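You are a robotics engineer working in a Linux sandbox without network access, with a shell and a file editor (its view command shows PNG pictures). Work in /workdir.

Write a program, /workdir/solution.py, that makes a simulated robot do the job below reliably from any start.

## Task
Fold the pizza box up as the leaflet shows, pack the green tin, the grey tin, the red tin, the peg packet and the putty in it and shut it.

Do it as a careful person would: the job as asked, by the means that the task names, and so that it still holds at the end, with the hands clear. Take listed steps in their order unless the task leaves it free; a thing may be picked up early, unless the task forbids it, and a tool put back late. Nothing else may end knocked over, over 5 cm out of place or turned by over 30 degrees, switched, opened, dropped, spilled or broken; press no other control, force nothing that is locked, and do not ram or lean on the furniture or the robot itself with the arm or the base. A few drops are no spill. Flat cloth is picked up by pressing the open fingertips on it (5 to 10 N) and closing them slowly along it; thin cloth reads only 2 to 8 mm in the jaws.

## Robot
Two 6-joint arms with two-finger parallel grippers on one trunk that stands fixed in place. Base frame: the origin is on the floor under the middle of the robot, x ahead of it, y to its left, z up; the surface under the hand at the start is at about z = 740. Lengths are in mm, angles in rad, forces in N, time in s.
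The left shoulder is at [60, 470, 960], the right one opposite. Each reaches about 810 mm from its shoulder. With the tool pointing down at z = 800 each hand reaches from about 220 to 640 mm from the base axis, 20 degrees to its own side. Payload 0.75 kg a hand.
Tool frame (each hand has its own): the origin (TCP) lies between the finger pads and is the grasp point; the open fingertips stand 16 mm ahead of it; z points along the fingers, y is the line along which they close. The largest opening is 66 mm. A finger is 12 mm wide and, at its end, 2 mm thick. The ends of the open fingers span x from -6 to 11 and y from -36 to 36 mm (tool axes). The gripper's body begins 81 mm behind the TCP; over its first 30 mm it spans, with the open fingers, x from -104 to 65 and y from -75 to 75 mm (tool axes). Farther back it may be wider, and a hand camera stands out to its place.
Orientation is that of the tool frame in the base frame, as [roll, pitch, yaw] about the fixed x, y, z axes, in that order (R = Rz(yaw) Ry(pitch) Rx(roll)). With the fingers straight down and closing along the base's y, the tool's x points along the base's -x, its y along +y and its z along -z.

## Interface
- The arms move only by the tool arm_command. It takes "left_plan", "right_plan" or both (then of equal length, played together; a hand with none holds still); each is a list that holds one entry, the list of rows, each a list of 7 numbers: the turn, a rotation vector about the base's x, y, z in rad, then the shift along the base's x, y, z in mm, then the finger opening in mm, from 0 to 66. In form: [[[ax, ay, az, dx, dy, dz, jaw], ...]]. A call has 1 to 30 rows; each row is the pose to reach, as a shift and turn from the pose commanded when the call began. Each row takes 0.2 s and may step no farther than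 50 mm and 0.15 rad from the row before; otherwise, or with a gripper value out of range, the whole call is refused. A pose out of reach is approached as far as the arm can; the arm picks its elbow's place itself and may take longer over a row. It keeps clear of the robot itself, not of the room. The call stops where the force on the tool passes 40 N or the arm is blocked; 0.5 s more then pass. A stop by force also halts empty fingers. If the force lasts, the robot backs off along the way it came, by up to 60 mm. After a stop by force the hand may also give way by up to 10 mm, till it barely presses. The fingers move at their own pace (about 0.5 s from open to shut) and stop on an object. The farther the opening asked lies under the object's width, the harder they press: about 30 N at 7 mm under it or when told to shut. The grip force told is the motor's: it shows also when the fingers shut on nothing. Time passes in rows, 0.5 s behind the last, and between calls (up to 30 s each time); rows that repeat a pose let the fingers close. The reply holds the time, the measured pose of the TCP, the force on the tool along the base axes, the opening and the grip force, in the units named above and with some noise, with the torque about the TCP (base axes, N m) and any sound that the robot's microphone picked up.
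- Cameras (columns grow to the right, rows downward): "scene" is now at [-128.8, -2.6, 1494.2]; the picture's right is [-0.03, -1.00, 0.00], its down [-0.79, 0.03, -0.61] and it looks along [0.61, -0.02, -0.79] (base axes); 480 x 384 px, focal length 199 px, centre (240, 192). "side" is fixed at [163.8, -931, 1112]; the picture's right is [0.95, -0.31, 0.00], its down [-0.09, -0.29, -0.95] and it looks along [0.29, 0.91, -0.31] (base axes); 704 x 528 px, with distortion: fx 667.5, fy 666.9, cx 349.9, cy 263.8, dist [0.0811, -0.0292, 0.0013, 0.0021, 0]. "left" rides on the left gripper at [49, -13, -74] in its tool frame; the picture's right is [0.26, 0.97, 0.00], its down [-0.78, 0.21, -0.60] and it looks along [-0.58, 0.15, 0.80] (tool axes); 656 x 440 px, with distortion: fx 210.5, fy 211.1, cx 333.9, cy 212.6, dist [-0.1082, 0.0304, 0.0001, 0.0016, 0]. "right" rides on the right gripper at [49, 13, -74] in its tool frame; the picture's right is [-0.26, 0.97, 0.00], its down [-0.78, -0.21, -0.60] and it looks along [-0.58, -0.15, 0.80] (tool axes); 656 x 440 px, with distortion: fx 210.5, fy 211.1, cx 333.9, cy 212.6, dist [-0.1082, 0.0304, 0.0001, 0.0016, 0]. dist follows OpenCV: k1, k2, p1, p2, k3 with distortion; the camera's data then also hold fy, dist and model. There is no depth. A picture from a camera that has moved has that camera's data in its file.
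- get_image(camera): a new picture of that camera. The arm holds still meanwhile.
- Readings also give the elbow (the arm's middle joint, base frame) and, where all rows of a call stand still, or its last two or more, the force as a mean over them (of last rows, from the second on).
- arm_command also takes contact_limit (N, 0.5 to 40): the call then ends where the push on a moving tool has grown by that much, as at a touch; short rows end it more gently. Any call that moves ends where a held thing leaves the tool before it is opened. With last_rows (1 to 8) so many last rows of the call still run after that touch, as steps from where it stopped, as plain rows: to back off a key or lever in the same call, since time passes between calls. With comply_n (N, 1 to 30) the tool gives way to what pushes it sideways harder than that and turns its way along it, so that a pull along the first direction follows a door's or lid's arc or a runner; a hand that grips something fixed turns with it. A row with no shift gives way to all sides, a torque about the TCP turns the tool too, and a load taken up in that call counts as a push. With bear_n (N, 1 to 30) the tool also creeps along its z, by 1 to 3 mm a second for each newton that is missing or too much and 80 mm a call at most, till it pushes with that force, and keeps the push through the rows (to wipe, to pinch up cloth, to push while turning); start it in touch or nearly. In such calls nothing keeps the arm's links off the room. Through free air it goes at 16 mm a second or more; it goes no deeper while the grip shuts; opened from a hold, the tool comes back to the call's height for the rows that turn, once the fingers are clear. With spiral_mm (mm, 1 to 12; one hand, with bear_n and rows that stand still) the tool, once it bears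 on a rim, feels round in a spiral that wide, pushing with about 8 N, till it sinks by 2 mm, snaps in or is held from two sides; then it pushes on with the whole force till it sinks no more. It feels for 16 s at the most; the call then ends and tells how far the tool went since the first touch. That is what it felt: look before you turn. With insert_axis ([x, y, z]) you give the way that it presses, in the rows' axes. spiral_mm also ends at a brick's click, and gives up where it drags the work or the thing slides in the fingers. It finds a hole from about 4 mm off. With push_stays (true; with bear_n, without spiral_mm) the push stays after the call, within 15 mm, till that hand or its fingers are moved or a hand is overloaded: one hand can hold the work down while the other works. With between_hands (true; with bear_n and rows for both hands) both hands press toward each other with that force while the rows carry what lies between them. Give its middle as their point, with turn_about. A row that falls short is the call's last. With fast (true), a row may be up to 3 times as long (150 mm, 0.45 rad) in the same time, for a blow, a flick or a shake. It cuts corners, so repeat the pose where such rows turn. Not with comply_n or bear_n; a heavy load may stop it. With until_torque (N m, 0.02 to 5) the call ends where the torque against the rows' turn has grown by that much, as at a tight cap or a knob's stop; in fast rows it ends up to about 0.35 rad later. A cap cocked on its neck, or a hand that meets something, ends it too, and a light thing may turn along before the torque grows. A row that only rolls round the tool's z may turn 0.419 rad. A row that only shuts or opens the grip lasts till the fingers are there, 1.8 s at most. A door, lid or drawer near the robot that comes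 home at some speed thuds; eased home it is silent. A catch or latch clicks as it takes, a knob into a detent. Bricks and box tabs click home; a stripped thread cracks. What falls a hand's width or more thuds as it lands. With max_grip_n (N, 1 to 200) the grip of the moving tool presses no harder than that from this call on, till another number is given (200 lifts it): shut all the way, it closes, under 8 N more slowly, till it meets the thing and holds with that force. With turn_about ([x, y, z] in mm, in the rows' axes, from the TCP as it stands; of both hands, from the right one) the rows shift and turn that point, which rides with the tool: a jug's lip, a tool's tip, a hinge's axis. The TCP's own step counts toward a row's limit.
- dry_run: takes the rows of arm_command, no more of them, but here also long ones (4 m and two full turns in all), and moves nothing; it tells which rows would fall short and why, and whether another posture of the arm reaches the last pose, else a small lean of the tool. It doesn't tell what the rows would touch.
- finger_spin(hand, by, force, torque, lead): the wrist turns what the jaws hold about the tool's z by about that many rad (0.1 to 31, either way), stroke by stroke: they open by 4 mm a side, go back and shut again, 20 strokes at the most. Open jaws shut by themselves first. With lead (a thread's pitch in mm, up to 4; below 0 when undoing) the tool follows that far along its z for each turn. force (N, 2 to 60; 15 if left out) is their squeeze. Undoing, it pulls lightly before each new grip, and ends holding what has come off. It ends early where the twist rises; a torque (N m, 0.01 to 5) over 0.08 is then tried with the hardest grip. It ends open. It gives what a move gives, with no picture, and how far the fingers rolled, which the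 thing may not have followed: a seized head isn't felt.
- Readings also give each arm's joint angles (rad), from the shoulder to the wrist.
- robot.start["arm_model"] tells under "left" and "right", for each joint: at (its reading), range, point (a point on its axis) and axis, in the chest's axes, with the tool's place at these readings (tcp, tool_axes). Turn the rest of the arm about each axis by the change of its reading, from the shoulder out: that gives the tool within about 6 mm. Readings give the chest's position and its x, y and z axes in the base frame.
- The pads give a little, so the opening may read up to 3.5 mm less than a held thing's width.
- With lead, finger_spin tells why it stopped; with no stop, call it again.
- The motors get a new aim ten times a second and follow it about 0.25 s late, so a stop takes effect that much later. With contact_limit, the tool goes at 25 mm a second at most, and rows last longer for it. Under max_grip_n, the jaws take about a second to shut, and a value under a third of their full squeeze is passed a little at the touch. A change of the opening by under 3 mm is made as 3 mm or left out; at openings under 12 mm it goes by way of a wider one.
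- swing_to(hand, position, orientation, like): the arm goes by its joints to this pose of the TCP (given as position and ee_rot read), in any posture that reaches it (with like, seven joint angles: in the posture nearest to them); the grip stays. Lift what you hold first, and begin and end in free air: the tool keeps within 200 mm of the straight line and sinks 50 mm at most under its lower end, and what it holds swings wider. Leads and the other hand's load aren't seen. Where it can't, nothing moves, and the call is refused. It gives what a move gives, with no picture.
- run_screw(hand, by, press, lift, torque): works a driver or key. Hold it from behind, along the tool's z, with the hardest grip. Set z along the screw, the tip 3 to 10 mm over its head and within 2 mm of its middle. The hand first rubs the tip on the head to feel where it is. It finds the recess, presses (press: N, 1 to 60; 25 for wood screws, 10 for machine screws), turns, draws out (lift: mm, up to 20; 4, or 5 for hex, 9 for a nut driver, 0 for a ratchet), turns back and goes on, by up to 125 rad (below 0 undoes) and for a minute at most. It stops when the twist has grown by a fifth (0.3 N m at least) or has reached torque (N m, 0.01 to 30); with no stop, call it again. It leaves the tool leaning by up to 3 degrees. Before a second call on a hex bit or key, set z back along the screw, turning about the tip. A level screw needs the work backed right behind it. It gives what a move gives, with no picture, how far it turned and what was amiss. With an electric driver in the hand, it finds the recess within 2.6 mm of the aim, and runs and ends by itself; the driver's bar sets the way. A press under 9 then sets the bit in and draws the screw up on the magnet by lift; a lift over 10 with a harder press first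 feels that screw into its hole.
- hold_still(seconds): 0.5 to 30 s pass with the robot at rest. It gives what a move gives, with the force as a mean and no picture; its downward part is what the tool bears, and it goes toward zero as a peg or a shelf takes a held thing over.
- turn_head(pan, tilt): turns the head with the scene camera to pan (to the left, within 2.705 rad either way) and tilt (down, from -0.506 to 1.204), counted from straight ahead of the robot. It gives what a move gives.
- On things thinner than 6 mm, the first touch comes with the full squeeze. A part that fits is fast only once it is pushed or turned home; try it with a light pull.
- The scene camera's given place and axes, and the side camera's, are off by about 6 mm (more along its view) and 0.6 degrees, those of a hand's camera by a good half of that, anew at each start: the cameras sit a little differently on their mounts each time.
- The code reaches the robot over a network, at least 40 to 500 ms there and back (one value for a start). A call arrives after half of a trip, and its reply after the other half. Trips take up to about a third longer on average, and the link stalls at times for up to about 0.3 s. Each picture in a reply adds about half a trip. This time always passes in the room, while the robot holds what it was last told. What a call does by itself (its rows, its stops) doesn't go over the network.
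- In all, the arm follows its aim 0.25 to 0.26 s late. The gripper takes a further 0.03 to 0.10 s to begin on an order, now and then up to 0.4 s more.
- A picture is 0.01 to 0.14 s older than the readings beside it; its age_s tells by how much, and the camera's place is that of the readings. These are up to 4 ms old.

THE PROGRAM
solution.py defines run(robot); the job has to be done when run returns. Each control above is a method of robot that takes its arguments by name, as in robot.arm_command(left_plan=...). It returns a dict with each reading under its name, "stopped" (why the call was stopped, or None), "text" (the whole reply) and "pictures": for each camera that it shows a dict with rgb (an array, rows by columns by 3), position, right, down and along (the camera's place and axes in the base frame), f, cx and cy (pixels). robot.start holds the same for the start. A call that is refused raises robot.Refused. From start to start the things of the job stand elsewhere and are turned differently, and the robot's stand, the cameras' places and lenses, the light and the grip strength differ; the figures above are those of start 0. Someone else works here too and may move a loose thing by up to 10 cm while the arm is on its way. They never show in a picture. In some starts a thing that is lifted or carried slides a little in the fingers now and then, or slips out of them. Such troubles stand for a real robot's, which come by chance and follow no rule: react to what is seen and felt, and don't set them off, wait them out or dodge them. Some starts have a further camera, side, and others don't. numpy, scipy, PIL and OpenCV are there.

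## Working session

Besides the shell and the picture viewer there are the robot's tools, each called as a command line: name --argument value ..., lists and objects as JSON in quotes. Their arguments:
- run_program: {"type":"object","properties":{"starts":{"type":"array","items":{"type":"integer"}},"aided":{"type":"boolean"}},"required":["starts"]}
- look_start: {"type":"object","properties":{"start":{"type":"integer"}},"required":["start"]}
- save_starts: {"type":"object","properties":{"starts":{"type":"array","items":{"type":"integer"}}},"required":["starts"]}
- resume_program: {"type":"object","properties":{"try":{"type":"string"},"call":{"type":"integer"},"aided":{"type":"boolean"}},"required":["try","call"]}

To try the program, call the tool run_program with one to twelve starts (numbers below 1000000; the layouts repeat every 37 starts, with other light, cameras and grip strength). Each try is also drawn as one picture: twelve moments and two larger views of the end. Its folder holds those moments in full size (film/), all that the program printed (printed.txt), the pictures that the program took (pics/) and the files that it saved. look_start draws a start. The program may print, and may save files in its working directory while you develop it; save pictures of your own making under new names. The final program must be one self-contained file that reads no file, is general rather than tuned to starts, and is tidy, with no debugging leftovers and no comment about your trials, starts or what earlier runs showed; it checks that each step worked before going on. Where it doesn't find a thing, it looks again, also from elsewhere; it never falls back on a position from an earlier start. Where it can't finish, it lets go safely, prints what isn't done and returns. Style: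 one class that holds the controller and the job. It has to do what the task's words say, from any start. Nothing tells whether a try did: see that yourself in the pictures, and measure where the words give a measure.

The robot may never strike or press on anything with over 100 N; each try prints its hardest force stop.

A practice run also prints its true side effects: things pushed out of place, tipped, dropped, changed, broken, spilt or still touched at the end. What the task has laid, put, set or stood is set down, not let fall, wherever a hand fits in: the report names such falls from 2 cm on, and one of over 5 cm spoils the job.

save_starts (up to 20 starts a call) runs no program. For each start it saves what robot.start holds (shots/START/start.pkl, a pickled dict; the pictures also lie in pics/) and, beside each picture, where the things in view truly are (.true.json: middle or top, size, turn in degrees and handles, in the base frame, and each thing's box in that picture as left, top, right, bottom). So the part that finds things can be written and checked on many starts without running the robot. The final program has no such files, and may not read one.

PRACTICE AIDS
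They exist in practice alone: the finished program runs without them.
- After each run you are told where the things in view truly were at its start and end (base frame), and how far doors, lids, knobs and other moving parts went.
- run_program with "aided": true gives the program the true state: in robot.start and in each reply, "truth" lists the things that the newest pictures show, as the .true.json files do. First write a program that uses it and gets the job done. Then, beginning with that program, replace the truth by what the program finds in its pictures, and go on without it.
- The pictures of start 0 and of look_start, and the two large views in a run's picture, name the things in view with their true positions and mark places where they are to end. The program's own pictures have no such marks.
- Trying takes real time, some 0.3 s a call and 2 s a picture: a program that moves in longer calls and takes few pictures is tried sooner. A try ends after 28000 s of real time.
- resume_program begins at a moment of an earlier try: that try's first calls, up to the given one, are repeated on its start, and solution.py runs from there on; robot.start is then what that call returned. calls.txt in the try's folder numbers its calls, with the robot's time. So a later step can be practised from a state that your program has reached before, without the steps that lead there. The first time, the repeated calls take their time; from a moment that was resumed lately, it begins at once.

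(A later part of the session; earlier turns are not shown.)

```bash
cd /workdir && cat src/10_head.py src/20_ctrl.py
```

```text
"""Fold a pizza box from its flat blank, pack five things into it and shut it."""

import re
from contextlib import suppress
from functools import partial
from itertools import product
from types import SimpleNamespace

import cv2
import numpy as np
from scipy.ndimage import map_coordinates
from scipy.spatial.transform import Rotation

# ---------------------------------------------------------------- the robot
HANDS = {"left": 1, "right": -1}
JOINTS = [0, 1, 3, 4, 5, 6]
TABLE_Z = 740.0
STAND_X, STAND_Z = 179.0, 833.0
TIP = np.array([3.0, 0.0, 16.0])
TIP_CORNERS = np.array([[5.3, -33.3, -0.3], [5.3, 33.3, -0.3]])
TIP_HALF = 5.3
OPEN = 66.0
UP = np.array([0.0, 0.0, 1.0])
DOWN = np.diag([-1.0, 1.0, -1.0])
ROW_TIME, ROW_SHIFT, ROW_TURN = 0.2, 48.0, 0.14
MOST_PUSH = 30.0
BASE = np.eye(4)

# The hand as boxes in the fingertip frame: from and to in x, in y from its middle, and in z.
FINGER_BOXES = np.array([[-9, 9, 0, 7, -12, 0], [-14, 14, 0, 12, -26, -12],
                         [-20, 20, 0, 19, -44, -26], [-27, 27, 0, 28, -91, -44]])
BODY_BOXES = np.array([[-30, 30, 0, 75, -116, -91], [30, 62, 0, 28, -111, -91],
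                       [-113, -30, 0, 25, -151, -111], [-33, 33, 0, 33, -245, -116]])

# Joint lag in rad: sag per unit of gravity load, and friction without and with that load.
LINK_WEIGHTS = np.array([0.8, 0.35, 1.0])
SAG = np.array([0.0, 24.8, 26.3, 74.0, 49.0, 0.0]) / 1000
FRICTION = np.array([4.9, 1.2, 6.0, 2.2, 2.0, 5.0]) / 1000
LOAD_FRICTION = np.array([0.0, 14.5, 3.7, 9.0, 9.0, 0.0]) / 1000
STIFFNESS = np.array([90, 265, 227, 78, 80, 20]) * 1000.0  # N mm per rad

# Spread of what is calibrated: joint zeros, shift and tilt of an arm's foot, camera mount.
ARM_SPREAD = np.array([.015, .012, .012, .045, .045, .045, 8, 8, 5, .003, .003,
                       2.5, 2.5, 3, .004, .004, .004])
CAMERA_SPREAD = np.array([5, 5, 8, .008, .008, .008])

# ---------------------------------------------------------------- the box
# Box frame: origin on the table under the middle of the floor, u across the blank away from
# the robot, v toward the front wall, w up.
CARD = 2.8
SIDE_U, WALL_V, EAR_V, WALL_H = 91.5, 96.6, 93.2, 53.0
TOP_V, INNER_V, INNER_END_V = 149.6, 156.3, 206.3
WING_U, WING_END_U, FLAP_V, FLAP_END_V = 86.9, 131.5, 332.6, 378.0
SPRING_BACK = 0.6  # the share of a fold that stays
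WORK_PLACE = np.array([395.0, -12.0, 0.0])  # x, y and turn at which both hands reach every panel
PACK_PLACE = np.array([345.0, -12.0, 0.0])  # leaves room for a hand behind the far side
GUESSES = np.array([(0, 0, 0), (0, 70, 0), (0, -70, 0), (0, 0, 0.4), (0, 0, -0.4),
                    (-70, 0, 0), (70, 0, 0)])  # from where it is sought, when it has been moved

# ---------------------------------------------------------------- the things to pack
# A colour is a cone in the plane of red over green and blue over green (logarithms against the
# white table): its direction, its half opening in degrees, and where its apex lies.
THINGS = {
    name: SimpleNamespace(size=np.array(size, float), round=size[0] == size[1],
                          hue=np.array(hue), opening=opening, apex=apex)
    for name, size, hue, opening, apex in (
        ("green tin", (33, 33, 24), (-0.99, -0.15), 22, 0.18),
        ("grey tin", (33, 33, 24), (-0.7, 0.7), 33, -0.14),
        ("red tin", (33, 33, 24), (1.0, -0.05), 28, 0.18),
        ("peg packet", (53, 36, 18), (0.08, -1.0), 16, 0.2),
        ("putty", (58, 34, 20), (-0.6, 0.8), 26, 0.15))}
TIN_HOMES = np.array([(-54, 32), (0, 44), (54, 32)])  # in the box frame
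BLOCK_HOMES = np.array([(-36, -40), (36, -40)])
PARKING = [(574, y) for y in range(-355, 201, 15)] + [(525, 190)]
LEAFLET_X, LEAFLET_SLOPE = 610.0, 0.5

# Where the left and the right hand look from: x, y, height, yaw, lean along x and along y.
BOX_STATION = ((395, 125, 160, -90, 0, 10), (395, -300, 200, 90, 0, -10))
SEARCH_STATIONS = (((500, 150, 210, 0, -18, 8), (500, -220, 210, 0, -18, -5)),
                   ((390, 70, 200, 0, -8, 12), (390, -250, 200, 0, -8, 0)),
                   ((570, 250, 190, 0, -22, 0), (560, -350, 190, 0, -18, 0)),
                   ((300, 130, 200, 0, 0, 5), (300, -250, 200, 0, 0, -5)))


def mirrored(half):
    return half + [(-u, v) for u, v in reversed(half)]


def make_panels():
    """Each panel's parent, a point and the direction of its crease, and its flat outline."""
    table = {
        "floor": (None, (0, 0), (1, 0), mirrored([(SIDE_U, WALL_V), (SIDE_U, -WALL_V)])),
        "front": ("floor", (0, WALL_V), (1, 0), mirrored([(92.5, TOP_V), (92.5, WALL_V)])),
        "top": ("front", (0, TOP_V), (1, 0), mirrored([(88.7, INNER_V), (88.7, TOP_V)])),
        "inner": ("top", (0, INNER_V), (1, 0), mirrored(
            [(33, INNER_END_V), (34, 209.2), (67, 209.2), (68, INNER_END_V), (86, INNER_END_V),
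             (88.5, INNER_V)])),
        "back": ("floor", (0, -WALL_V), (-1, 0), mirrored([(90, -WALL_V), (90, -TOP_V)])),
        "lid": ("back", (0, -TOP_V), (-1, 0), mirrored([(WING_U, -TOP_V), (WING_U, -FLAP_V)])),
        "flap": ("lid", (0, -FLAP_V), (-1, 0), mirrored([(82.3, -FLAP_V), (70.2, -FLAP_END_V)])),
    }
    for name, s in (("far", 1), ("near", -1)):
        side = [(SIDE_U, EAR_V), (144.4, EAR_V), (144.4, -EAR_V), (SIDE_U, -EAR_V)]
        front_ear = [(94, EAR_V), (94, 152), (132.4, 152), (142.3, 133.5), (142.3, EAR_V)]
        back_ear = [(142.3, -EAR_V), (142.3, -134), (132.6, -153.4), (94, -153.4), (94, -EAR_V)]
        wing = [(WING_U, -157.7), (98.4, -160.9), (107.7, -168.2), (116.8, -179.5),
                (124.1, -191.5), (WING_END_U, -207.7), (WING_END_U, -309.8), (WING_U, -327.6)]
        for part, parent, point, axis, outline in (
                ("side", "floor", (SIDE_U, 0), (0, -s), side),
                ("front ear", name + " side", (118, EAR_V), (1, 0), front_ear),
                ("back ear", name + " side", (118, -EAR_V), (-1, 0), back_ear),
                ("wing", "lid", (WING_U, -241), (0, -s), wing)):
            table[f"{name} {part}"] = (parent, (s * point[0], point[1]), axis,
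                                       [(s * u, v) for u, v in outline[::s]])
    return {name: SimpleNamespace(parent=parent, point=np.array([*point, CARD / 2]),
                                  axis=np.array([*axis, 0.0]),
                                  outline=np.array([(u, v, CARD / 2) for u, v in outline]))
            for name, (parent, point, axis, outline) in table.items()}


PANELS = make_panels()


# ---------------------------------------------------------------- geometry
def unit(vector):
    vector = np.asarray(vector, float)
    return vector / (np.linalg.norm(vector, axis=-1, keepdims=True) + 1e-12)


def turn(vector):
    return cv2.Rodrigues(np.asarray(vector, float))[0]


def turn_vector(rotation):
    return Rotation.from_matrix(rotation).as_rotvec()


def turn_deg(axis, degrees):
    return turn(unit(axis) * np.radians(degrees))


def pose(rotation=None, position=(0, 0, 0)):
    result = np.eye(4)
    if rotation is not None:
        result[:3, :3] = rotation
    result[:3, 3] = position
    return result


def inverse(frame):
    return pose(frame[:3, :3].T, -frame[:3, :3].T @ frame[:3, 3])


def apply(frame, points):
    return np.asarray(points, float) @ frame[:3, :3].T + frame[:3, 3]


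def about(rotation, point):
    return pose(rotation, point - rotation @ point)


def shifted(frame, shift):
    return pose(frame[:3, :3], frame[:3, 3] + shift)


def step_toward(start, end):
    """The end pose, or the pose on the way to it that one row may reach."""
    shift, spin = end[:3, 3] - start[:3, 3], turn_vector(end[:3, :3] @ start[:3, :3].T)
    share = 1 / max(1, np.linalg.norm(shift) / ROW_SHIFT, np.linalg.norm(spin) / ROW_TURN)
    return pose(turn(share * spin) @ start[:3, :3], start[:3, 3] + share * shift)


def cos(degrees):
    return np.cos(np.radians(degrees))


def sin(degrees):
    return np.sin(np.radians(degrees))


def tool(yaw=0.0, lean_u=0.0, lean_v=0.0):
    """A hand's rotation: rolled by yaw, the wrist leaning toward +v, then toward +u (degrees)."""
    lean = turn_deg((0, 1, 0), lean_u) @ turn_deg((-1, 0, 0), lean_v)
    return lean @ turn_deg(UP, yaw) @ DOWN


def stop(position, rotation, jaw=0.0, push=(0, 0, 0), finger=(0, 0, 0)):
    """A waypoint. The position is that of the middle between the fingertips, or else that of
    the lowest inner corner of the fingertip which lies in the direction `finger`."""
    side = np.sign(np.round(rotation[:, 1] @ finger, 3))
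    corner = (np.clip(-60 * rotation[2, 0], -TIP_HALF, TIP_HALF) * np.any(finger), side * jaw / 2, 0)
    return SimpleNamespace(pose=pose(rotation, position - rotation @ corner), jaw=float(jaw),
                           push=np.array(push, float))


def carried(frame, waypoint):
    return SimpleNamespace(pose=frame @ waypoint.pose, jaw=waypoint.jaw,
                           push=frame[:3, :3] @ waypoint.push)


def on_table(place):
    return pose(turn((0, 0, place[2])), (place[0], place[1], TABLE_Z))


def panel_frames(angles):
    """For each panel the map from flat-blank coordinates to the box frame."""
    frames = {None: np.eye(4)}
    for name, panel in PANELS.items():
        fold = about(turn_deg(panel.axis, angles.get(name, 0.0)), panel.point)
        frames[name] = frames[panel.parent] @ fold
    del frames[None]
    return frames


def within(outline, points):
    """Which of the 2D points lie inside the polygon."""
    x, y = points[..., 0, None], points[..., 1, None]
    a, b = outline, np.roll(outline, -1, axis=0)
    cross = a[:, 0] + (y - a[:, 1]) * (b[:, 0] - a[:, 0]) / (b[:, 1] - a[:, 1] + 1e-9)
    return (((a[:, 1] > y) != (b[:, 1] > y)) & (x < cross)).sum(-1) % 2 == 1


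def on_blank(points):
    return np.any([within(panel.outline, points) for panel in PANELS.values()], axis=0)


def make_rim(step=4.0):
    """Points round all panels of the flat blank, their outward normals and their panels."""
    points, normals, owners = [], [], []
    for k, panel in enumerate(PANELS.values()):
        for a, b in zip(panel.outline, np.roll(panel.outline, -1, axis=0)):
            length, along = np.linalg.norm(b - a), unit(b - a)
            for t in np.linspace(2, length - 2, int(length / step)) if length > 6 else ():
                points.append(a + along * t)
                normals.append(np.cross(UP, along))
                owners.append(k)
    return SimpleNamespace(points=np.array(points), normals=np.array(normals), owners=np.array(owners))


RIM = make_rim()


def folded(angles, owners, points, weight=1.0):
    """Points of the flat blank (directions, with weight 0) in the frame of the folded box."""
    frames = np.array(list(panel_frames(angles).values()))[owners]
    return np.einsum("nij,nj->ni", frames[:, :3, :3], points) + weight * frames[:, :3, 3]


def cast(eye, points, level=0.0):
    """Where the lines from the eye through the points meet a level; heights count from the table."""
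    return eye[:2] + (points - eye)[..., :2] * (eye[2] - level) / np.maximum(eye[2] - points[..., 2:], 10)


def top_face(name, place):
    """The outline of a thing's top face, with its height above the table."""
    thing, angles = THINGS[name], np.radians(np.arange(0, 360, 22.5))
    ring = np.c_[np.cos(angles), np.sin(angles)]
    if not thing.round:
        ring /= np.abs(ring).max(1, keepdims=True)
    return apply(on_table(place), np.c_[ring / 2, np.ones(16)] * thing.size) - TABLE_Z * UP


def clearance(target, jaw, obstacles, load=None):
    """The least distance of the hand, and of a load of that size, from the obstacle points,
    or of the hand's body from the table."""
    boxes = [FINGER_BOXES + (0, 0, jaw / 2, jaw / 2, 0, 0), BODY_BOXES]
    if load is not None:
        boxes.append([[-load[0] / 2, load[0] / 2, 0, jaw / 2, -load[2], 8]])
    boxes, local = np.vstack(boxes)[:, None], apply(inverse(target), obstacles)
    local[:, 1] = np.abs(local[:, 1])
    local = local[(np.abs(local[:, 0]) < 150) & (local[:, 1] < 110)]
    beyond = np.maximum(np.maximum(boxes[..., ::2] - local, local - boxes[..., 1::2]), 0)
    low = (BODY_BOXES.reshape(-1, 3, 2) * np.c_[[target[2, 0], -abs(target[2, 1]), target[2, 2]]]).min(2).sum(1)
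    return min(np.sqrt((beyond ** 2).sum(-1).min(initial=35.0 ** 2)), low.min() + target[2, 3] - TABLE_Z - 6)


# ---------------------------------------------------------------- fitting
def climb(score, values, steps, scales):
    """Raise the score by trying steps, ever finer ones; return the values and their score."""
    best = score(values)
    for scale, step in product(scales, steps):
        for trial in [values + k * scale * step for k in (-1, 1, -2, 2, -3, 3)]:
            gain = score(trial) - best
            if gain > 0:
                values, best = trial, best + gain
    return values, best


def descend(values, prior, spread, terms):
    """Robust Gauss-Newton steps on the values, in place. A term holds a misfit function,
    the indices of the values that it depends on, its weight and its outlier scale."""
    for _ in range(3):
        normal = np.diag(1 / spread ** 2)
        slope = normal @ (values - prior)
        for misfit, free, weight, scale in terms:
            residual, columns = misfit(), []
            for k in free:
                values[k] += spread[k] * 1e-4
                columns.append((misfit() - residual) / (spread[k] * 1e-4))
                values[k] -= spread[k] * 1e-4
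            jacobian = np.array(columns)
            weighted = jacobian * weight / (1 + (residual / scale) ** 2) ** 1.5
            normal[np.ix_(free, free)] += weighted @ jacobian.T
            slope[free] += weighted @ residual
        values -= np.linalg.solve(normal, slope)


# ---------------------------------------------------------------- pictures
def camera_mount(hand):
    """The hand camera's nominal pose in the fingertip frame."""
    s = HANDS[hand]
    along = unit([-0.577, 0.1528 * s, 0.802])
    right = unit([0.256 * s, 0.9667, 0.0])
    return pose(np.c_[right, np.cross(along, right), along], [48.7, -12.87 * s, -74.9] - TIP)


def project(view, camera, points):
    """Pixels of the points, and whether they lie in the picture."""
    local = (points - camera[:3, 3]) @ camera[:3, :3]
    ahead = local[..., 2] > 0.36 * np.linalg.norm(local, axis=-1)
    depth = np.where(ahead, local[..., 2], 1e6)
    x, y = local[..., 0] / depth, local[..., 1] / depth
    k1, k2, p1, p2, k3 = view.dist
    r2 = x * x + y * y
    gain = 1 + r2 * (k1 + r2 * (k2 + r2 * k3))
    column = (x * gain + 2 * p1 * x * y + p2 * (r2 + 2 * x * x)) * view.lens[0, 0] + view.lens[0, 2]
    row = (y * gain + p1 * (r2 + 2 * y * y) + 2 * p2 * x * y) * view.lens[1, 1] + view.lens[1, 2]
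    height, width = view.tan.shape
    seen = ahead & (column > 3) & (column < width - 4) & (row > 3) & (row < height - 4)
    return np.stack([column, row], axis=-1), seen


def sample(image, pixels):
    return map_coordinates(image, [pixels[..., 1], pixels[..., 0]], order=1, mode="nearest")
< truncated lines 335-381 >
...r each cell of a plan, up to 1, how clearly an edge runs all round it between these radii."""
    dx, dy = np.gradient(plan, cell)
    power = dx * dx + dy * dy + 0.02 ** 2
    parts = (((dx * dx - dy * dy) / power, np.cos), (2 * dx * dy / power, np.sin))
    sectors = [sum(ring_mean(part, cell, inner, outer, lambda a: 6 * wave(2 * a) * (a // (np.pi / 3) % 6 == k))
                   for part, wave in parts) for k in range(6)]
    return (np.mean(sectors, axis=0) + np.min(sectors, axis=0)) / 2


def image_normals(view, camera, points, normals, tangents):
    """Pixels of points on an edge, the edge's outward normals there, and which are in view."""
    pixels, seen = project(view, camera, points)
    along = project(view, camera, points + tangents)[0] - pixels
    across = unit(np.stack([along[:, 1], -along[:, 0]], axis=1))
    outward = project(view, camera, points + normals)[0] - pixels
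    return pixels, across * np.sign((outward * across).sum(1))[:, None], seen


def strongest_step(strength, offsets, reach):
    """For each row of edge strengths, the sub-pixel offset of its best peak and the peak."""
    rows = np.arange(len(strength))
    best = 3 + np.argmax(strength[:, 3:-3] * np.exp(-0.5 * (offsets[3:-3] / reach) ** 2), axis=1)
    near = best[:, None] + np.arange(-3, 4)
    peak = strength[rows, best]
    weight = np.maximum(strength[rows[:, None], near] - 0.4 * peak[:, None], 0) + 1e-9
    return (weight * offsets[near]).sum(1) / weight.sum(1), peak


class Setback(Exception):
    """A step did not go as planned."""


class PizzaBoxJob:
    """The controller of both arms, their perception, and the job itself."""

    def __init__(self, robot):
        self.robot = robot
        self.reply = robot.start
        self.arms = {hand: self.make_arm(hand) for hand in HANDS}
        self.errors = {name: np.zeros(len(ARM_SPREAD if name in HANDS else CAMERA_SPREAD))
                       for name in robot.start["pictures"]}
        self.place, self.goal = np.zeros(3), WORK_PLACE
        self.angles = {name: 0.0 for name in PANELS}
        self.things = {}
        self.sounds = []
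        self.loose = ()
        for hand in HANDS:
            self.resync(hand)

    # ------------------------------------------------------------ kinematics
    def make_arm(self, hand):
        model = self.reply["arm_model"][hand]
        points = np.array(model["point"])[JOINTS] + np.round(self.reply["chest position"])
        upper = points[2] - points[1]
        forward = np.cross(model["axis"][1], (0, 0, 1))
        return SimpleNamespace(
            shoulder=points[1], upper=np.linalg.norm(upper),
            kink=np.arctan2(upper @ forward, upper[2]) - model["at"][1],
            fore=np.linalg.norm(points[4] - points[2]),
            hand=TIP + (0, 0, np.linalg.norm(np.subtract(model["tcp"], model["point"][5]))),
            limits=np.array(model["range"])[JOINTS], sense=-HANDS[hand], jaw=OPEN,
            joints=None, command=None, drift=np.zeros(6), push=np.zeros(3),
            most_push=MOST_PUSH)

    def chain(self, hand, joints):
        """Fingertip pose, joint places and joint axes of the nominal arm."""
        arm, q = self.arms[hand], joints
        waist = turn((0, 0, arm.sense * q[0]))
        fore = waist @ turn((0, q[1] + q[2] - np.pi / 2, 0)) @ turn((arm.sense * q[3], 0, 0))
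        end = fore @ turn((0, q[4], 0)) @ turn((arm.sense * q[5], 0, 0)) @ turn((0, np.pi / 2, 0))
        lift = q[1] + arm.kink
        elbow = arm.shoulder + waist @ (np.sin(lift), 0, np.cos(lift)) * arm.upper
        wrist = elbow + fore[:, 0] * arm.fore
        places = np.array([arm.shoulder, arm.shoulder, elbow, wrist, wrist, wrist])
        axes = np.array([arm.sense * waist[:, 2], waist[:, 1], waist[:, 1],
                         arm.sense * fore[:, 0], fore[:, 1], arm.sense * end[:, 2]])
        return pose(end, wrist + end @ arm.hand), places, axes

    def nominal_joints(self, hand, target):
        """Joint angles of the nominal arm for a fingertip pose, elbow up and wrist down."""
        arm = self.arms[hand]
        x, y, z = target[:3, 3] - target[:3, :3] @ arm.hand - arm.shoulder
        span = min(np.linalg.norm([x, y, z]), arm.upper + arm.fore - 0.01)
        a, b = arm.upper, arm.fore
        lift = np.arctan2(np.hypot(x, y), z) - np.arccos((a * a + span ** 2 - b * b) / (2 * a * span))
        bend = np.pi - np.arccos((a * a + b * b - span ** 2) / (2 * a * b))
        heading = np.arctan2(y, x)
        fore = turn((0, 0, heading)) @ turn((0, lift + bend - np.pi / 2, 0))
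        rest = fore.T @ target[:3, :3] @ turn((0, -np.pi / 2, 0))
        return np.array([arm.sense * heading, lift - arm.kink, bend + arm.kink,
                         arm.sense * np.arctan2(rest[1, 0], -rest[2, 0]),
                         np.arccos(np.clip(rest[0, 0], -1, 1)),
                         arm.sense * np.arctan2(rest[0, 1], rest[0, 2])])

    def foot_error(self, hand):
        error = self.errors[hand]
        return shifted(about(turn((*error[9:11], 0)), self.arms[hand].shoulder), error[6:9])

    def tip_at(self, hand, joints):
        """Where the fingertips truly are at these joint readings."""
        return self.foot_error(hand) @ self.chain(hand, joints + self.errors[hand][:6])[0]

    def joints_for(self, hand, target):
        nominal = self.nominal_joints(hand, inverse(self.foot_error(hand)) @ target)
        return nominal - self.errors[hand][:6]

    def slack(self, hand, target):
        """How far (rad) the pose keeps the joints from their limits and singular postures."""
        joints, limits = self.joints_for(hand, target), self.arms[hand].limits
        return min(*(joints - limits[:, 0] - 0.08), *(limits[:, 1] - 0.08 - joints),
                   joints[2] - 0.62, joints[4] - 0.25)

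    def read_joints(self, hand):
        rotation = Rotation.from_euler("xyz", self.reply[hand + "_ee_rot"]).as_matrix()
        return self.nominal_joints(
            hand, pose(rotation, self.reply[hand + "_position"] + rotation @ TIP))

    def tip(self, hand):
        """Where the fingertips have got to."""
        return self.tip_at(hand, self.read_joints(hand))

    def lag(self, hand):
        """How far the fingertips are from where they were sent, in the box's axes."""
        return (self.tip(hand) - self.aim(hand))[:3, 3] @ self.box()[:3, :3]

    def aim(self, hand):
        """Where the fingertips were last sent."""
        return self.tip_at(hand, self.arms[hand].joints)

    def command_for(self, hand, joints, drift):
        """The TCP command that lands the soft arm on these joints when they move as in drift."""
        frame, places, axes = self.chain(hand, joints)
        masses = np.array([places[2], places[4], places[4] + 100 * frame[:3, 2]])
        levers = np.cross(masses[None] - places[:, None], (0, 0, -0.001))
        moments = np.einsum("jmk,jk->jm", levers, axes)
        moments[3:, 0] = 0
        load = moments @ LINK_WEIGHTS
        sent = joints - SAG * load + drift * (FRICTION + LOAD_FRICTION * np.abs(load))
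        sent += self.strain(hand, joints)
        return self.chain(hand, sent)[0] @ pose(None, -TIP)

    def strain(self, hand, joints):
        """How far the joints must be overdriven for the fingertips to push as wanted."""
        arm, (frame, places, axes) = self.arms[hand], self.chain(hand, joints)
        push = arm.push / max(1, np.linalg.norm(arm.push) / arm.most_push)
        return np.cross(axes, frame[:3, 3] - places) @ push / STIFFNESS

    # ------------------------------------------------------------ motion
    def resync(self, hand):
        """Take the command from the readings, where it isn't known."""
        arm = self.arms[hand]
        arm.joints, arm.drift, arm.push = self.read_joints(hand), np.zeros(6), np.zeros(3)
        arm.command = self.command_for(hand, arm.joints, arm.drift)

    def anchor(self, hand):
        """Command the hand to where it is, so that its command is known again."""
        self.resync(hand)
        with suppress(self.robot.Refused):
            self.swing(hand, self.tip(hand))

    def swing(self, hand, target):
        """Go to a pose in free air by an absolute command, so that the command is known."""
        arm = self.arms[hand]
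        joints = self.joints_for(hand, target)
        drift = np.clip((joints - arm.joints) / 0.02, -1, 1)
        command = self.command_for(hand, joints, drift)
        self.reply = self.robot.swing_to(
            hand=hand, position=command[:3, 3].tolist(),
            orientation=Rotation.from_matrix(command[:3, :3]).as_euler("xyz").tolist(),
            like=np.insert(joints, 2, 0.0).tolist())
        arm.joints, arm.drift, arm.command = joints, drift, command

    def between(self, hand, start, end):
        """A function for the poses from start to end; the wrist rolls the way that it can."""
        normal = np.cross(start[:3, 2], end[:3, 2])
        lean = unit(normal) * np.arctan2(np.linalg.norm(normal), start[:3, 2] @ end[:3, 2])
        roll = turn_vector((turn(lean) @ start[:3, :3]).T @ end[:3, :3])[2]
        wrist = self.joints_for(hand, end)[5] - self.joints_for(hand, start)[5]
        roll += 2 * np.pi * round((self.arms[hand].sense * wrist - roll) / (2 * np.pi))
        shift = end[:3, 3] - start[:3, 3]

        def at(t):
            return pose(turn(lean * t) @ start[:3, :3] @ turn((0, 0, roll * t)),
                        start[:3, 3] + shift * t)
        return at, np.linalg.norm(shift), np.hypot(np.linalg.norm(lean), roll)

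    def last_stop(self, hand):
        arm = self.arms[hand]
        return SimpleNamespace(pose=self.aim(hand), jaw=arm.jaw, push=arm.push)

    def move(self, paths, speed=150.0, frame=None):
        """Lead the hands through their waypoints, which are given in the box frame unless another
        frame is named. Two hands keep step waypoint by waypoint."""
        frame = self.box() if frame is None else frame
        stops = {hand: [self.last_stop(hand)] + [carried(frame, point) for point in path]
                 for hand, path in paths.items()}
        for hand, path in stops.items():
            for point in path[1:]:
                point.pose = self.reachable(hand, point.pose, -0.1)
        rows = {hand: [] for hand in paths}
        for k in range(max(map(len, stops.values())) - 1):
            ends = {hand: (path + path[-1:] * (k + 1))[k:k + 2] for hand, path in stops.items()}
            legs, count = {}, 0.01
            for hand, (a, b) in ends.items():
                legs[hand], length, angle = self.between(hand, a.pose, b.pose)
                count = max(count, (length + abs(b.jaw - a.jaw) / 4) / (speed * ROW_TIME),
                            angle / np.clip(speed / 500, 0.04, 0.11),
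                            np.linalg.norm(b.push - a.push) / 3)
            for t in np.linspace(0, 1, int(np.ceil(count - 0.001)) + 1)[1:]:
                for hand, (a, b) in ends.items():
                    rows[hand].append(SimpleNamespace(
                        pose=legs[hand](t), jaw=a.jaw + (b.jaw - a.jaw) * t,
                        push=a.push + (b.push - a.push) * t))
        # The jaws answer about a row sooner than the arm does, so they are told a row later.
        if any(len({point.jaw for point in path}) > 1 for path in stops.values()):
            for hand, points in rows.items():
                jaws = [self.arms[hand].jaw] + [point.jaw for point in points]
                rows[hand] = [SimpleNamespace(pose=point.pose, jaw=jaw, push=point.push)
                              for point, jaw in zip(points + points[-1:], jaws)]
        self.play(rows)

    def plan(self, hand, points):
        """The rows of one call for these waypoints (base frame)."""
        arm, rows = self.arms[hand], []
        origin = arm.command
        for point in points:
            before = arm.joints + self.strain(hand, arm.joints)
            arm.joints = self.joints_for(hand, point.pose)
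            arm.push, arm.jaw = point.push, float(np.clip(point.jaw, 0, OPEN))
            step = arm.joints + self.strain(hand, arm.joints) - before
            arm.drift = np.clip(arm.drift + step / 0.0005, -1, 1)
            arm.command = step_toward(arm.command, self.command_for(hand, arm.joints, arm.drift))
            rows.append([*turn_vector(arm.command[:3, :3] @ origin[:3, :3].T).tolist(),
                         *(arm.command[:3, 3] - origin[:3, 3]).tolist(), arm.jaw])
        return rows

    def play(self, rows):
        """Send waypoints (base frame) as they are, one a row."""
        if any(self.slack(hand, point.pose) < -0.2 for hand in rows for point in rows[hand]):
            raise Setback("a pose is out of reach")
        while any(rows.values()):
            plans = {hand + "_plan": [self.plan(hand, points[:30])] for hand, points in rows.items()}
            self.reply = self.robot.arm_command(**plans)
            self.sounds += re.findall(r"\w+", str(self.reply.get("heard")))
            short = [hand for hand in rows if hand + " hand out of reach" in self.reply["text"]]
            done = self.take_up(rows, self.reply["stopped"]) if self.reply["stopped"] else 30
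            for hand in short:
                self.anchor(hand)
            rows = {hand: points[done:] for hand, points in rows.items()}

    def take_up(self, rows, reason):
        """After a harmless stop, bring both hands back to where they left off, and tell the row.
        Card that yields between the jaws reads as a slip, and a firm press as an overload."""
        goals = {hand: [self.last_stop(hand)] for hand in HANDS}
        harmless = "held thing" in reason
        for hand, arm in self.arms.items():
            push = min(np.linalg.norm(arm.push), arm.most_push)
            if hand in reason and "force" in reason and push > 19.5:
                arm.most_push, harmless = push - 4, True
            self.anchor(hand)
        row = re.search(r"row (\d+)", reason)
        if not (row and harmless):
            raise Setback(reason)
        goals.update({hand: points[:int(row[1])][-1:] for hand, points in rows.items()})
        self.move({hand: [stop(point.pose[:3, 3], point.pose[:3, :3], point.jaw), point]
                   for hand, (point,) in goals.items()}, 40, BASE)
        return int(row[1])

    def grip(self, hand, jaw):
        """Set the finger opening with the arm at rest; return the opening reached."""
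        self.arms[hand].jaw = float(jaw)
        self.play({hand: [self.last_stop(hand)] * 2})
        return self.gap(hand)

    def reachable(self, hand, target, margin=0.1):
        """The pose, leant toward the shoulder by as much as the arm needs to reach it."""
        axis = np.cross((0, 0, 1), self.arms[hand].shoulder - target[:3, 3])
        for degrees in range(60):
            leant = pose(turn_deg(axis, degrees) @ target[:3, :3], target[:3, 3])
            if self.joints_for(hand, leant)[2] > 0.62 + margin:
                break
        return leant
```

```bash
cd /workdir && sed -n 330,385p src/10_head.py; cat src/30_vision.py
```

```text
    return np.stack([column, row], axis=-1), seen


def sample(image, pixels):
    return map_coordinates(image, [pixels[..., 1], pixels[..., 0]], order=1, mode="nearest")


def plan_grid(low, high, cell, height=0.0):
    """A grid of points at a height above the table."""
    x, y = np.meshgrid(*(np.arange(a, b, cell) for a, b in zip(low, high)), indexing="ij")
    return np.stack([x, y, np.full(x.shape, TABLE_Z + height)], axis=-1)


def covered(votes, grid, polygons):
    """The sum of the votes on a grid that lie within any of the polygons."""
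    mask, cell = np.zeros(votes.shape, np.uint8), grid[1, 0, 0] - grid[0, 0, 0]
    for polygon in polygons:
        corners = (polygon - grid[0, 0, :2])[:, ::-1] * 16 / cell
        cv2.fillPoly(mask, [np.round(corners).astype(np.int32)], 1, shift=4)
    return float((votes * mask).sum())


def shades(colour):
    """Lightness, red over green and blue over green, as logarithms against the table nearby."""
    red, green, blue = np.moveaxis(np.log(colour + 10), 2, 0)
    logs = np.dstack([(red + green + blue) / 3, red - green, blue - green])
    least = colour.min(2)
    white = np.median(logs[least >= np.percentile(least, 92)], axis=0)
    plain = (np.abs(logs - white) < (0.45, 0.08, 0.1)).all(2)[..., None] + np.float32(1e-4)
    sums = np.dstack([(logs - white) * (plain > 1), plain])[::8, ::8]
    sums = cv2.resize(cv2.GaussianBlur(sums, (0, 0), 7), least.shape[::-1])
    return logs - white - sums[..., :3] / (sums[..., 3:] + 0.02)


def likeness(view, name):
    """For each pixel, from 0 to 1, whether it has the colour of the thing."""
    thing = THINGS[name]
    along, across = (view.shade[..., 1:] @ axis for axis in (thing.hue, thing.hue[::-1] * (1, -1)))
    depth = (along - thing.apex) * sin(thing.opening) - np.abs(across) * cos(thing.opening)
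    return np.clip(0.5 + depth / 0.03, 0, 1)


def ring_mean(plan, cell, inner, outer, weight=np.ones_like):
    """For each cell of a plan the mean over a ring round it, weighted according to the bearing."""
    count = int(outer / cell) + 1
    x, y = np.mgrid[-count:count + 1, -count:count + 1] * cell
    ring = np.clip(0.5 + np.minimum(np.hypot(x, y) - inner, outer - np.hypot(x, y)) / cell, 0, 1)
    return cv2.filter2D(plan.astype(np.float32), -1, ring * weight(np.arctan2(y, x)) / ring.sum())


def roundness(plan, cell, inner, outer):
    """For each cell of a plan, up to 1, how clearly an edge runs all round it between these radii."""
    dx, dy = np.gradient(plan, cell)
    power = dx * dx + dy * dy + 0.02 ** 2
    parts = (((dx * dx - dy * dy) / power, np.cos), (2 * dx * dy / power, np.sin))
    sectors = [sum(ring_mean(part, cell, inner, outer, lambda a: 6 * wave(2 * a) * (a // (np.pi / 3) % 6 == k))
    # ------------------------------------------------------------ seeing
    def make_view(self, name, picture):
        colour = cv2.GaussianBlur(np.asarray(picture["rgb"], np.float32), (0, 0), 0.7)
        total = colour.sum(2)
        tan = (colour[..., 0] - colour[..., 2]) / (total + 20)
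        limit = np.where(np.abs(tan) < 0.1, 0.4, 0.12) * np.percentile(total, 90)
        dark = (total < limit).astype(np.uint8)
        dark = cv2.dilate(cv2.morphologyEx(dark, cv2.MORPH_OPEN, np.ones((7, 7))), np.ones((7, 7)))
        left, _, right = np.linalg.svd(np.c_[picture["right"], picture["down"], picture["along"]])
        told = pose(left @ right, picture["position"])
        joints = None
        if name in HANDS:
            joints = self.nominal_joints(name, told @ inverse(camera_mount(name)))
        return SimpleNamespace(
            name=name, colour=colour, shade=shades(colour), tan=tan, dark=dark.astype(np.float32),
            told=told, joints=joints, dist=np.array(picture.get("dist", np.zeros(5)), float),
            lens=np.array([[picture["f"], 0, picture["cx"]],
                           [0, picture.get("fy", picture["f"]), picture["cy"]], [0, 0, 1]], float))

    def look(self, name):
        return self.make_view(name, self.robot.get_image(camera=name)["pictures"][name])

    def camera(self, view):
        """The calibrated pose of the camera when it took this view."""
        error = self.errors[view.name]
        mount = pose(turn(error[-3:]), error[-6:-3])
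        if view.name in HANDS:
            return self.tip_at(view.name, view.joints) @ camera_mount(view.name) @ mount
        return view.told @ mount

    def box(self):
        return on_table(self.place)

    def find_blank(self, views):
        """Match the blank's shape against a plan view of card colour; tell how well it fits."""
        cell = 5.0
        grid = plan_grid((-150, -750), (900, 750), cell, CARD)
        x, y = grid[..., 0], grid[..., 1]
        votes, weights = np.zeros_like(x), np.zeros_like(x)
        for view in views:
            pixels, seen = project(view, self.camera(view), grid)
            seen &= (sample(view.dark, pixels) < 0.5) & (x > STAND_X - 40)
            tan = sample(view.tan, pixels)
            table = seen & (x < 620) & (np.abs(y + 100) < 300)
            if table.sum() > 500:
                white, card = np.percentile(tan[table], [15, 85])
                weight = seen * (0.3 if view.name in HANDS else 1.0)
                votes += weight * np.clip((tan - white) / max(card - white, 0.08) * 4 - 2.6, -1, 1)
                weights += weight
        plan = (votes / np.maximum(weights, 0.5)).astype(np.float32)
        span = np.arange(-84, 85) * cell
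        local = np.stack(np.meshgrid(span, span, indexing="ij"), axis=-1)
        inside = on_blank(local).astype(np.float32)
        shape = 2.5 * inside - 1.5 * cv2.dilate(inside, np.ones((13, 13)))
        best = -np.inf
        for degrees in range(-60, 61, 2):
            spin = cv2.getRotationMatrix2D((84, 84), degrees, 1)
            score = cv2.matchTemplate(plan, cv2.warpAffine(shape, spin, shape.shape), cv2.TM_CCORR)
            if score.max() > best:
                best = score.max()
                i, j = np.unravel_index(score.argmax(), score.shape)
                self.place = np.array([x[i + 84, 0], y[0, j + 84], np.radians(degrees)])
        return best / inside.sum()

    def edges(self, view, reach):
        """Points of the box's outline against the table, and where the view shows them."""
        camera = inverse(self.box()) @ self.camera(view)
        eye, fold = camera[:3, 3], partial(folded, self.angles, RIM.owners)
        points, normals, tangents = fold(RIM.points), fold(RIM.normals, 0), fold(np.cross(UP, RIM.normals), 0)
        out = unit(np.cross(tangents, points - eye))
        out *= np.sign((out * normals).sum(1, keepdims=True))
        probes = cast(eye, points + out * np.reshape((-3, 0.5, 5), (3, 1, 1)))
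        hidden = np.any([within(cast(eye, apply(frame, PANELS[name].outline)), probes)
                         for name, frame in panel_frames(self.angles).items()], axis=0)
        flat = RIM.points + CARD / 2 * UP * np.sign((out * np.cross(normals, tangents)).sum(1, keepdims=True))
        pixels, across, seen = image_normals(view, camera, fold(flat), out, tangents)
        seen &= hidden[0] & ~hidden[1] & ~hidden[2] & (sample(view.dark, pixels) < 0.5)
        pixels, across = pixels[seen], across[seen]
        offsets = np.arange(-reach - 3, reach + 3.01, 0.5)
        line = pixels[:, None] + across[:, None] * offsets[:, None]
        tan = sample(view.tan, line)
        white = np.abs(sample(view.shade[..., 2], line + 3 * across[:, None])) < 0.16
        strength = (tan[:, :-4] - tan[:, 4:]) * (white & (sample(view.dark, line) < 0.5))[:, 2:-2]
        offset, peak = strongest_step(strength, offsets[2:-2], reach)
        good = peak > 0.03
        return SimpleNamespace(view=view, sought=seen.sum(), owners=RIM.owners[seen][good], flat=flat[seen][good],
                               pixels=(pixels + across * offset[:, None])[good], across=across[good])

    def edge_misfit(self, edges, place, points):
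        shown = project(edges.view, inverse(on_table(place)) @ self.camera(edges.view), points)[0]
        return ((shown - edges.pixels) * edges.across).sum(1)

    def fingertip_pixels(self, views):
        """The corners of the two open fingertips, which stay dark in all views of a hand."""
        bright = np.percentile([view.colour.max(2) for view in views], 75, axis=0)
        expected = project(views[0], camera_mount(views[0].name), TIP_CORNERS)[0]
        corners = []
        for (column, row), side in zip((expected - 25).astype(int), (-1, 1)):
            patch = cv2.resize(bright[row:row + 50, column:column + 50], None, fx=4, fy=4,
                               interpolation=cv2.INTER_CUBIC)
            dark = patch < np.percentile(patch, [3, 70]).mean()
            _, labels, stats, _ = cv2.connectedComponentsWithStats(dark.astype(np.uint8))
            ys, xs = np.nonzero(labels == 1 + stats[1:, cv2.CC_STAT_AREA].argmax())
            k = np.argmin(ys + 0.5 * side * xs)
            corners.append([column + (xs[k] - 1.5) / 4, row + (ys[k] - 2.5) / 4])
        return np.array(corners)

    def calibrate(self, views):
        """Fit the arms' and cameras' errors and the blank's place to the blank's rim in all
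        views; return for each camera the number of rim points that fit and their share."""
        names = list(self.errors)
        spread = np.concatenate([ARM_SPREAD if n in HANDS else CAMERA_SPREAD for n in names]
                                + [[200, 200, 1]])
        values = np.concatenate([self.errors[n] for n in names] + [self.place])
        ends = np.cumsum([len(self.errors[n]) for n in names])
        *parts, self.place = np.split(values, ends)
        self.errors = dict(zip(names, parts))
        *slots, place_slots = np.split(np.arange(len(values)), ends)
        slots = dict(zip(names, slots))
        prior = np.r_[np.zeros(ends[-1]), self.place]
        own = {hand: [view for view in views if view.name == hand] for hand in HANDS}
        corners = {hand: self.fingertip_pixels(own[hand]) for hand in HANDS}

        def tip_misfit(view):
            mount = inverse(self.tip_at(view.name, view.joints)) @ self.camera(view)
            return (project(view, mount, TIP_CORNERS)[0] - corners[view.name]).ravel()

        for reach in (30, 20, 12, 7, 4, 3, 3):
            found = [self.edges(view, max(3, reach / 4) if view.name == "scene" else reach) for view in views]
            terms = [(partial(self.edge_misfit, edges, self.place, edges.flat),
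                      np.r_[slots[edges.view.name], place_slots], 1.0, reach / 4) for edges in found]
            terms += [(partial(tip_misfit, own[hand][0]), slots[hand], 8.0, reach) for hand in HANDS]
            descend(values, prior, spread * np.sqrt(3 / reach), terms)
        return [((np.abs(term[0]()) < 1.5).sum() + 20) / (edges.sought + 20)
                for edges, term in zip(found, terms) if edges.view.name in HANDS]

    def survey(self):
        """Find the blank, look at it from several postures and calibrate both arms on it."""
        views = [self.look(name) for name in self.errors]
        self.find_blank(views)
        for hand in HANDS:
            self.swing(hand, shifted(self.tip(hand), (0, 0, -30)))
        stations = (  # v of each hand, then u, height, yaw and leans, mirrored for the right hand
            (110, -230, -10, 190, 0, -12, 10), (190, -120, 40, 130, -80, 0, 25),
            (50, -290, 70, 140, -150, 12, 30), (150, -200, 90, 90, -60, -12, 35),
            (30, -300, 20, 100, 40, -18, 8), (180, -130, -20, 120, -30, 18, 15))
        for v_left, v_right, u, height, yaw, lean_u, lean_v in stations:
            goals = {}
            for (hand, s), v in zip(HANDS.items(), (v_left, v_right)):
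                position = apply(self.box(), (u, v, height))
                position[0] = max(position[0], STAND_X + 100)
                goal = self.reachable(hand, pose(tool(s * yaw, lean_u, s * lean_v), position))
                goals[hand] = [stop(position, goal[:3, :3], OPEN)] * 2
            self.move(goals, frame=BASE)
            views += [self.look(hand) for hand in HANDS]
        views += self.overlook() + self.look_from(SEARCH_STATIONS[0])
        self.find_blank(views)
        fits = self.calibrate(views)
        self.dbg(f"calibrated {np.round(np.array(fits) * 100).astype(int)}")
        if min(fits) < 0.3:
            raise Setback("the pictures of the blank disagree")

    def box_top(self):
        return folded(self.angles, RIM.owners, RIM.points)[:, 2].max()

    def look_from(self, station):
        """A view from each hand. A station gives each its x, y, height, yaw and leans."""
        top = self.box_top()
        goals = {}
        for hand, (x, y, height, *angles) in zip(HANDS, station):
            goal = self.reachable(hand, pose(tool(*angles), (x, y, TABLE_Z + max(height, top + 40))))
            goals[hand] = stop(goal[:3, 3], goal[:3, :3], OPEN)
        self.travel(goals, BASE, linger=True)
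        for hand in HANDS:
            if np.linalg.norm(self.lag(hand)) > 4:
                self.swing(hand, self.aim(hand))
        return [self.look(hand) for hand in HANDS]

    def overlook(self):
        return self.look_from(BOX_STATION)

    def fit_box(self, views, moved):
        """Fit the box's place and fold angles to the views: roughly by the card-coloured area,
        then by its outline. Return the share of the outline that fits."""
        grid = plan_grid((STAND_X, -420), (LEAFLET_X, 240), 3.0)
        plans = []
        for view in views:
            pixels, seen = project(view, self.camera(view), grid)
            warmth = sample(view.shade[..., 1] - view.shade[..., 2], pixels)
            votes = np.clip((warmth - 0.25) / 0.1, -1, 1) * seen * (sample(view.dark, pixels) < 0.5)
            plans.append((self.camera(view)[:3, 3] - TABLE_Z * UP, votes))
        prior = np.r_[self.place, list(self.angles.values())]
        spread = np.r_[30, 30, 0.15, [30 if name in moved else 3 if angle else 0.01
                                      for name, angle in self.angles.items()]]
        free = np.flatnonzero(spread > 0.01)

        def area_score(values):
            frame = shifted(on_table(values), -TABLE_Z * UP)
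            panels = [apply(frame @ fold, PANELS[name].outline)
                      for name, fold in panel_frames(dict(zip(PANELS, values[3:]))).items()]
            return (sum(covered(votes, grid, [cast(eye, panel) for panel in panels]) for eye, votes in plans)
                    - 4 * (((values - prior) / spread) ** 2).sum())

        def misfit(edges):
            return self.edge_misfit(edges, values, folded(dict(zip(PANELS, values[3:])), edges.owners, edges.flat))

        steps = np.diag(spread)[[0, 1, 2] + [3 + list(PANELS).index(name) for name in moved]]
        values = climb(area_score, prior.copy(), steps, (0.3, 1, 0.3, 0.1, 0.1))[0]
        for reach in (12, 7, 4, 3):
            self.place, self.angles = values[:3].copy(), dict(zip(PANELS, values[3:]))
            found = [self.edges(view, reach) for view in views]
            descend(values, prior, spread / 3, [(partial(misfit, edges), free, 1.0, reach / 3) for edges in found])
        self.place, self.angles = values[:3].copy(), dict(zip(PANELS, values[3:]))
        return sum((np.abs(misfit(edges)) < 1.5).sum() for edges in found) / (sum(edges.sought for edges in found) + 10)

    def locate(self, *moved):
        """Measure the box's place and folds; the named creases may be far from what is expected."""
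        views, place, angles, fits = self.overlook(), self.place, self.angles, []
        for shift, share in product(GUESSES, (1, 0.5, 0.1) if moved else (1,)):
            self.place, self.angles = place + shift, {**angles, **{name: share * angles[name] for name in moved}}
            fits.append((self.fit_box(views, moved), self.place, self.angles))
            if fits[-1][0] > 0.78:
                break
        fit, self.place, self.angles = max(fits, key=lambda entry: entry[0])
        if fit < 0.5:
            self.place, self.angles = place, angles
            raise Setback("the box doesn't look as it should")

    def spot(self, name, view, low, high, bonus=0.0):
        """The place within these bounds that looks most like the thing, and how much so (0 to 1)."""
        thing, cell = THINGS[name], 1.25
        grid = plan_grid(np.subtract(low, 50), np.add(high, 50), cell, thing.size[2] - 5 * (not thing.round))
        eye = self.camera(view)[:3, 3]
        pixels, seen = project(view, self.camera(view), grid)
        seen &= unit(eye - grid)[..., 2] > 0.55
        like = sample(likeness(view, name), pixels) * seen
        light, red, blue = (sample(view.shade[..., k], pixels) for k in range(3))
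        if thing.round:
            plain = np.abs(light - cv2.GaussianBlur(light, (0, 0), 1.5)) < 0.08
            score = 1.7 * ring_mean(like * plain, cell, -1, 11) * roundness(light, cell, 12.8, 17)
        else:
            like = cv2.morphologyEx(like, cv2.MORPH_CLOSE, np.ones((9, 9)))
            score = ring_mean(like, cell, -1, 21) - 3 * ring_mean(like, cell, 42, 50)
        score -= 1.5 * ring_mean((blue - red > 0.4) & (light > -1.5) & (like < 0.5), cell, 35, 50)
        rank = (score + bonus * (np.linalg.norm(grid - grid.mean((0, 1)), axis=2) < 20))[40:-40, 40:-40]
        best = np.add(np.unravel_index(rank.argmax(), rank.shape), 40)
        place = np.r_[grid[tuple(best)][:2], 0.0]

        def filled(values):
            top = top_face(name, values)
            corners = cast(eye - TABLE_Z * UP, np.r_[top, top * (1, 1, 0)], grid[0, 0, 2] - TABLE_Z)
            return covered(votes, grid[near], [cv2.convexHull(corners.astype(np.float32))[:, 0]])
        if not thing.round:
            near = tuple(slice(k - 40, k + 41) for k in best)
            votes = (like - 0.45 * seen * (light > -1.7))[near]
            place = max((climb(filled, place + (0, 0, yaw), np.diag([1, 1, 0.06]), (4, 2, 1, 0.4))
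                         for yaw in (0, 1, 2)), key=lambda fit: fit[1])[0]
        return place, score[tuple(best)]

    def find(self, *names):
        """Find these things, from further stations where one isn't seen."""
        scores = dict.fromkeys(names, 0.45)
        for station in SEARCH_STATIONS:
            for view, name in product(self.look_from(station), [name for name in names if scores[name] < 0.75]):
                place, score = self.spot(name, view, (STAND_X + 20, -500), (760, 360))
                if score > scores[name]:
                    self.things[name], scores[name] = place, score
            if min(scores.values()) >= 0.75:
                break
        for name in names:
            if scores[name] == 0.45:
                self.things.pop(name, None)
                raise Setback(f"the {name} is nowhere to be seen")
            self.dbg(f"spot {name} {self.things[name]} {scores[name]:.2f}", thing=name)

    def glance(self, hand, name, expected):
        """Look for a thing with the hand above it; tell whether it lies about as expected."""
        place, score = self.spot(name, self.look(hand), expected[:2] - 110, expected[:2] + 110, 0.2)
        place[2] = expected[2] + (not THINGS[name].round) * ((place[2] - expected[2] + np.pi / 2) % np.pi - np.pi / 2)
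        self.things[name] = place if score >= 0.75 else expected
        self.dbg(f"glance {place} {score:.2f}", thing=name)
        if score >= 0.75:
            return np.all(np.abs(place - expected) < (8, 8, 0.25))
        if score > 0.15 and np.hypot(*(place - expected)[:2]) < 18:
            return True  # glare blurs its outline, so the earlier sighting stands
        self.find(name)
        return False
```

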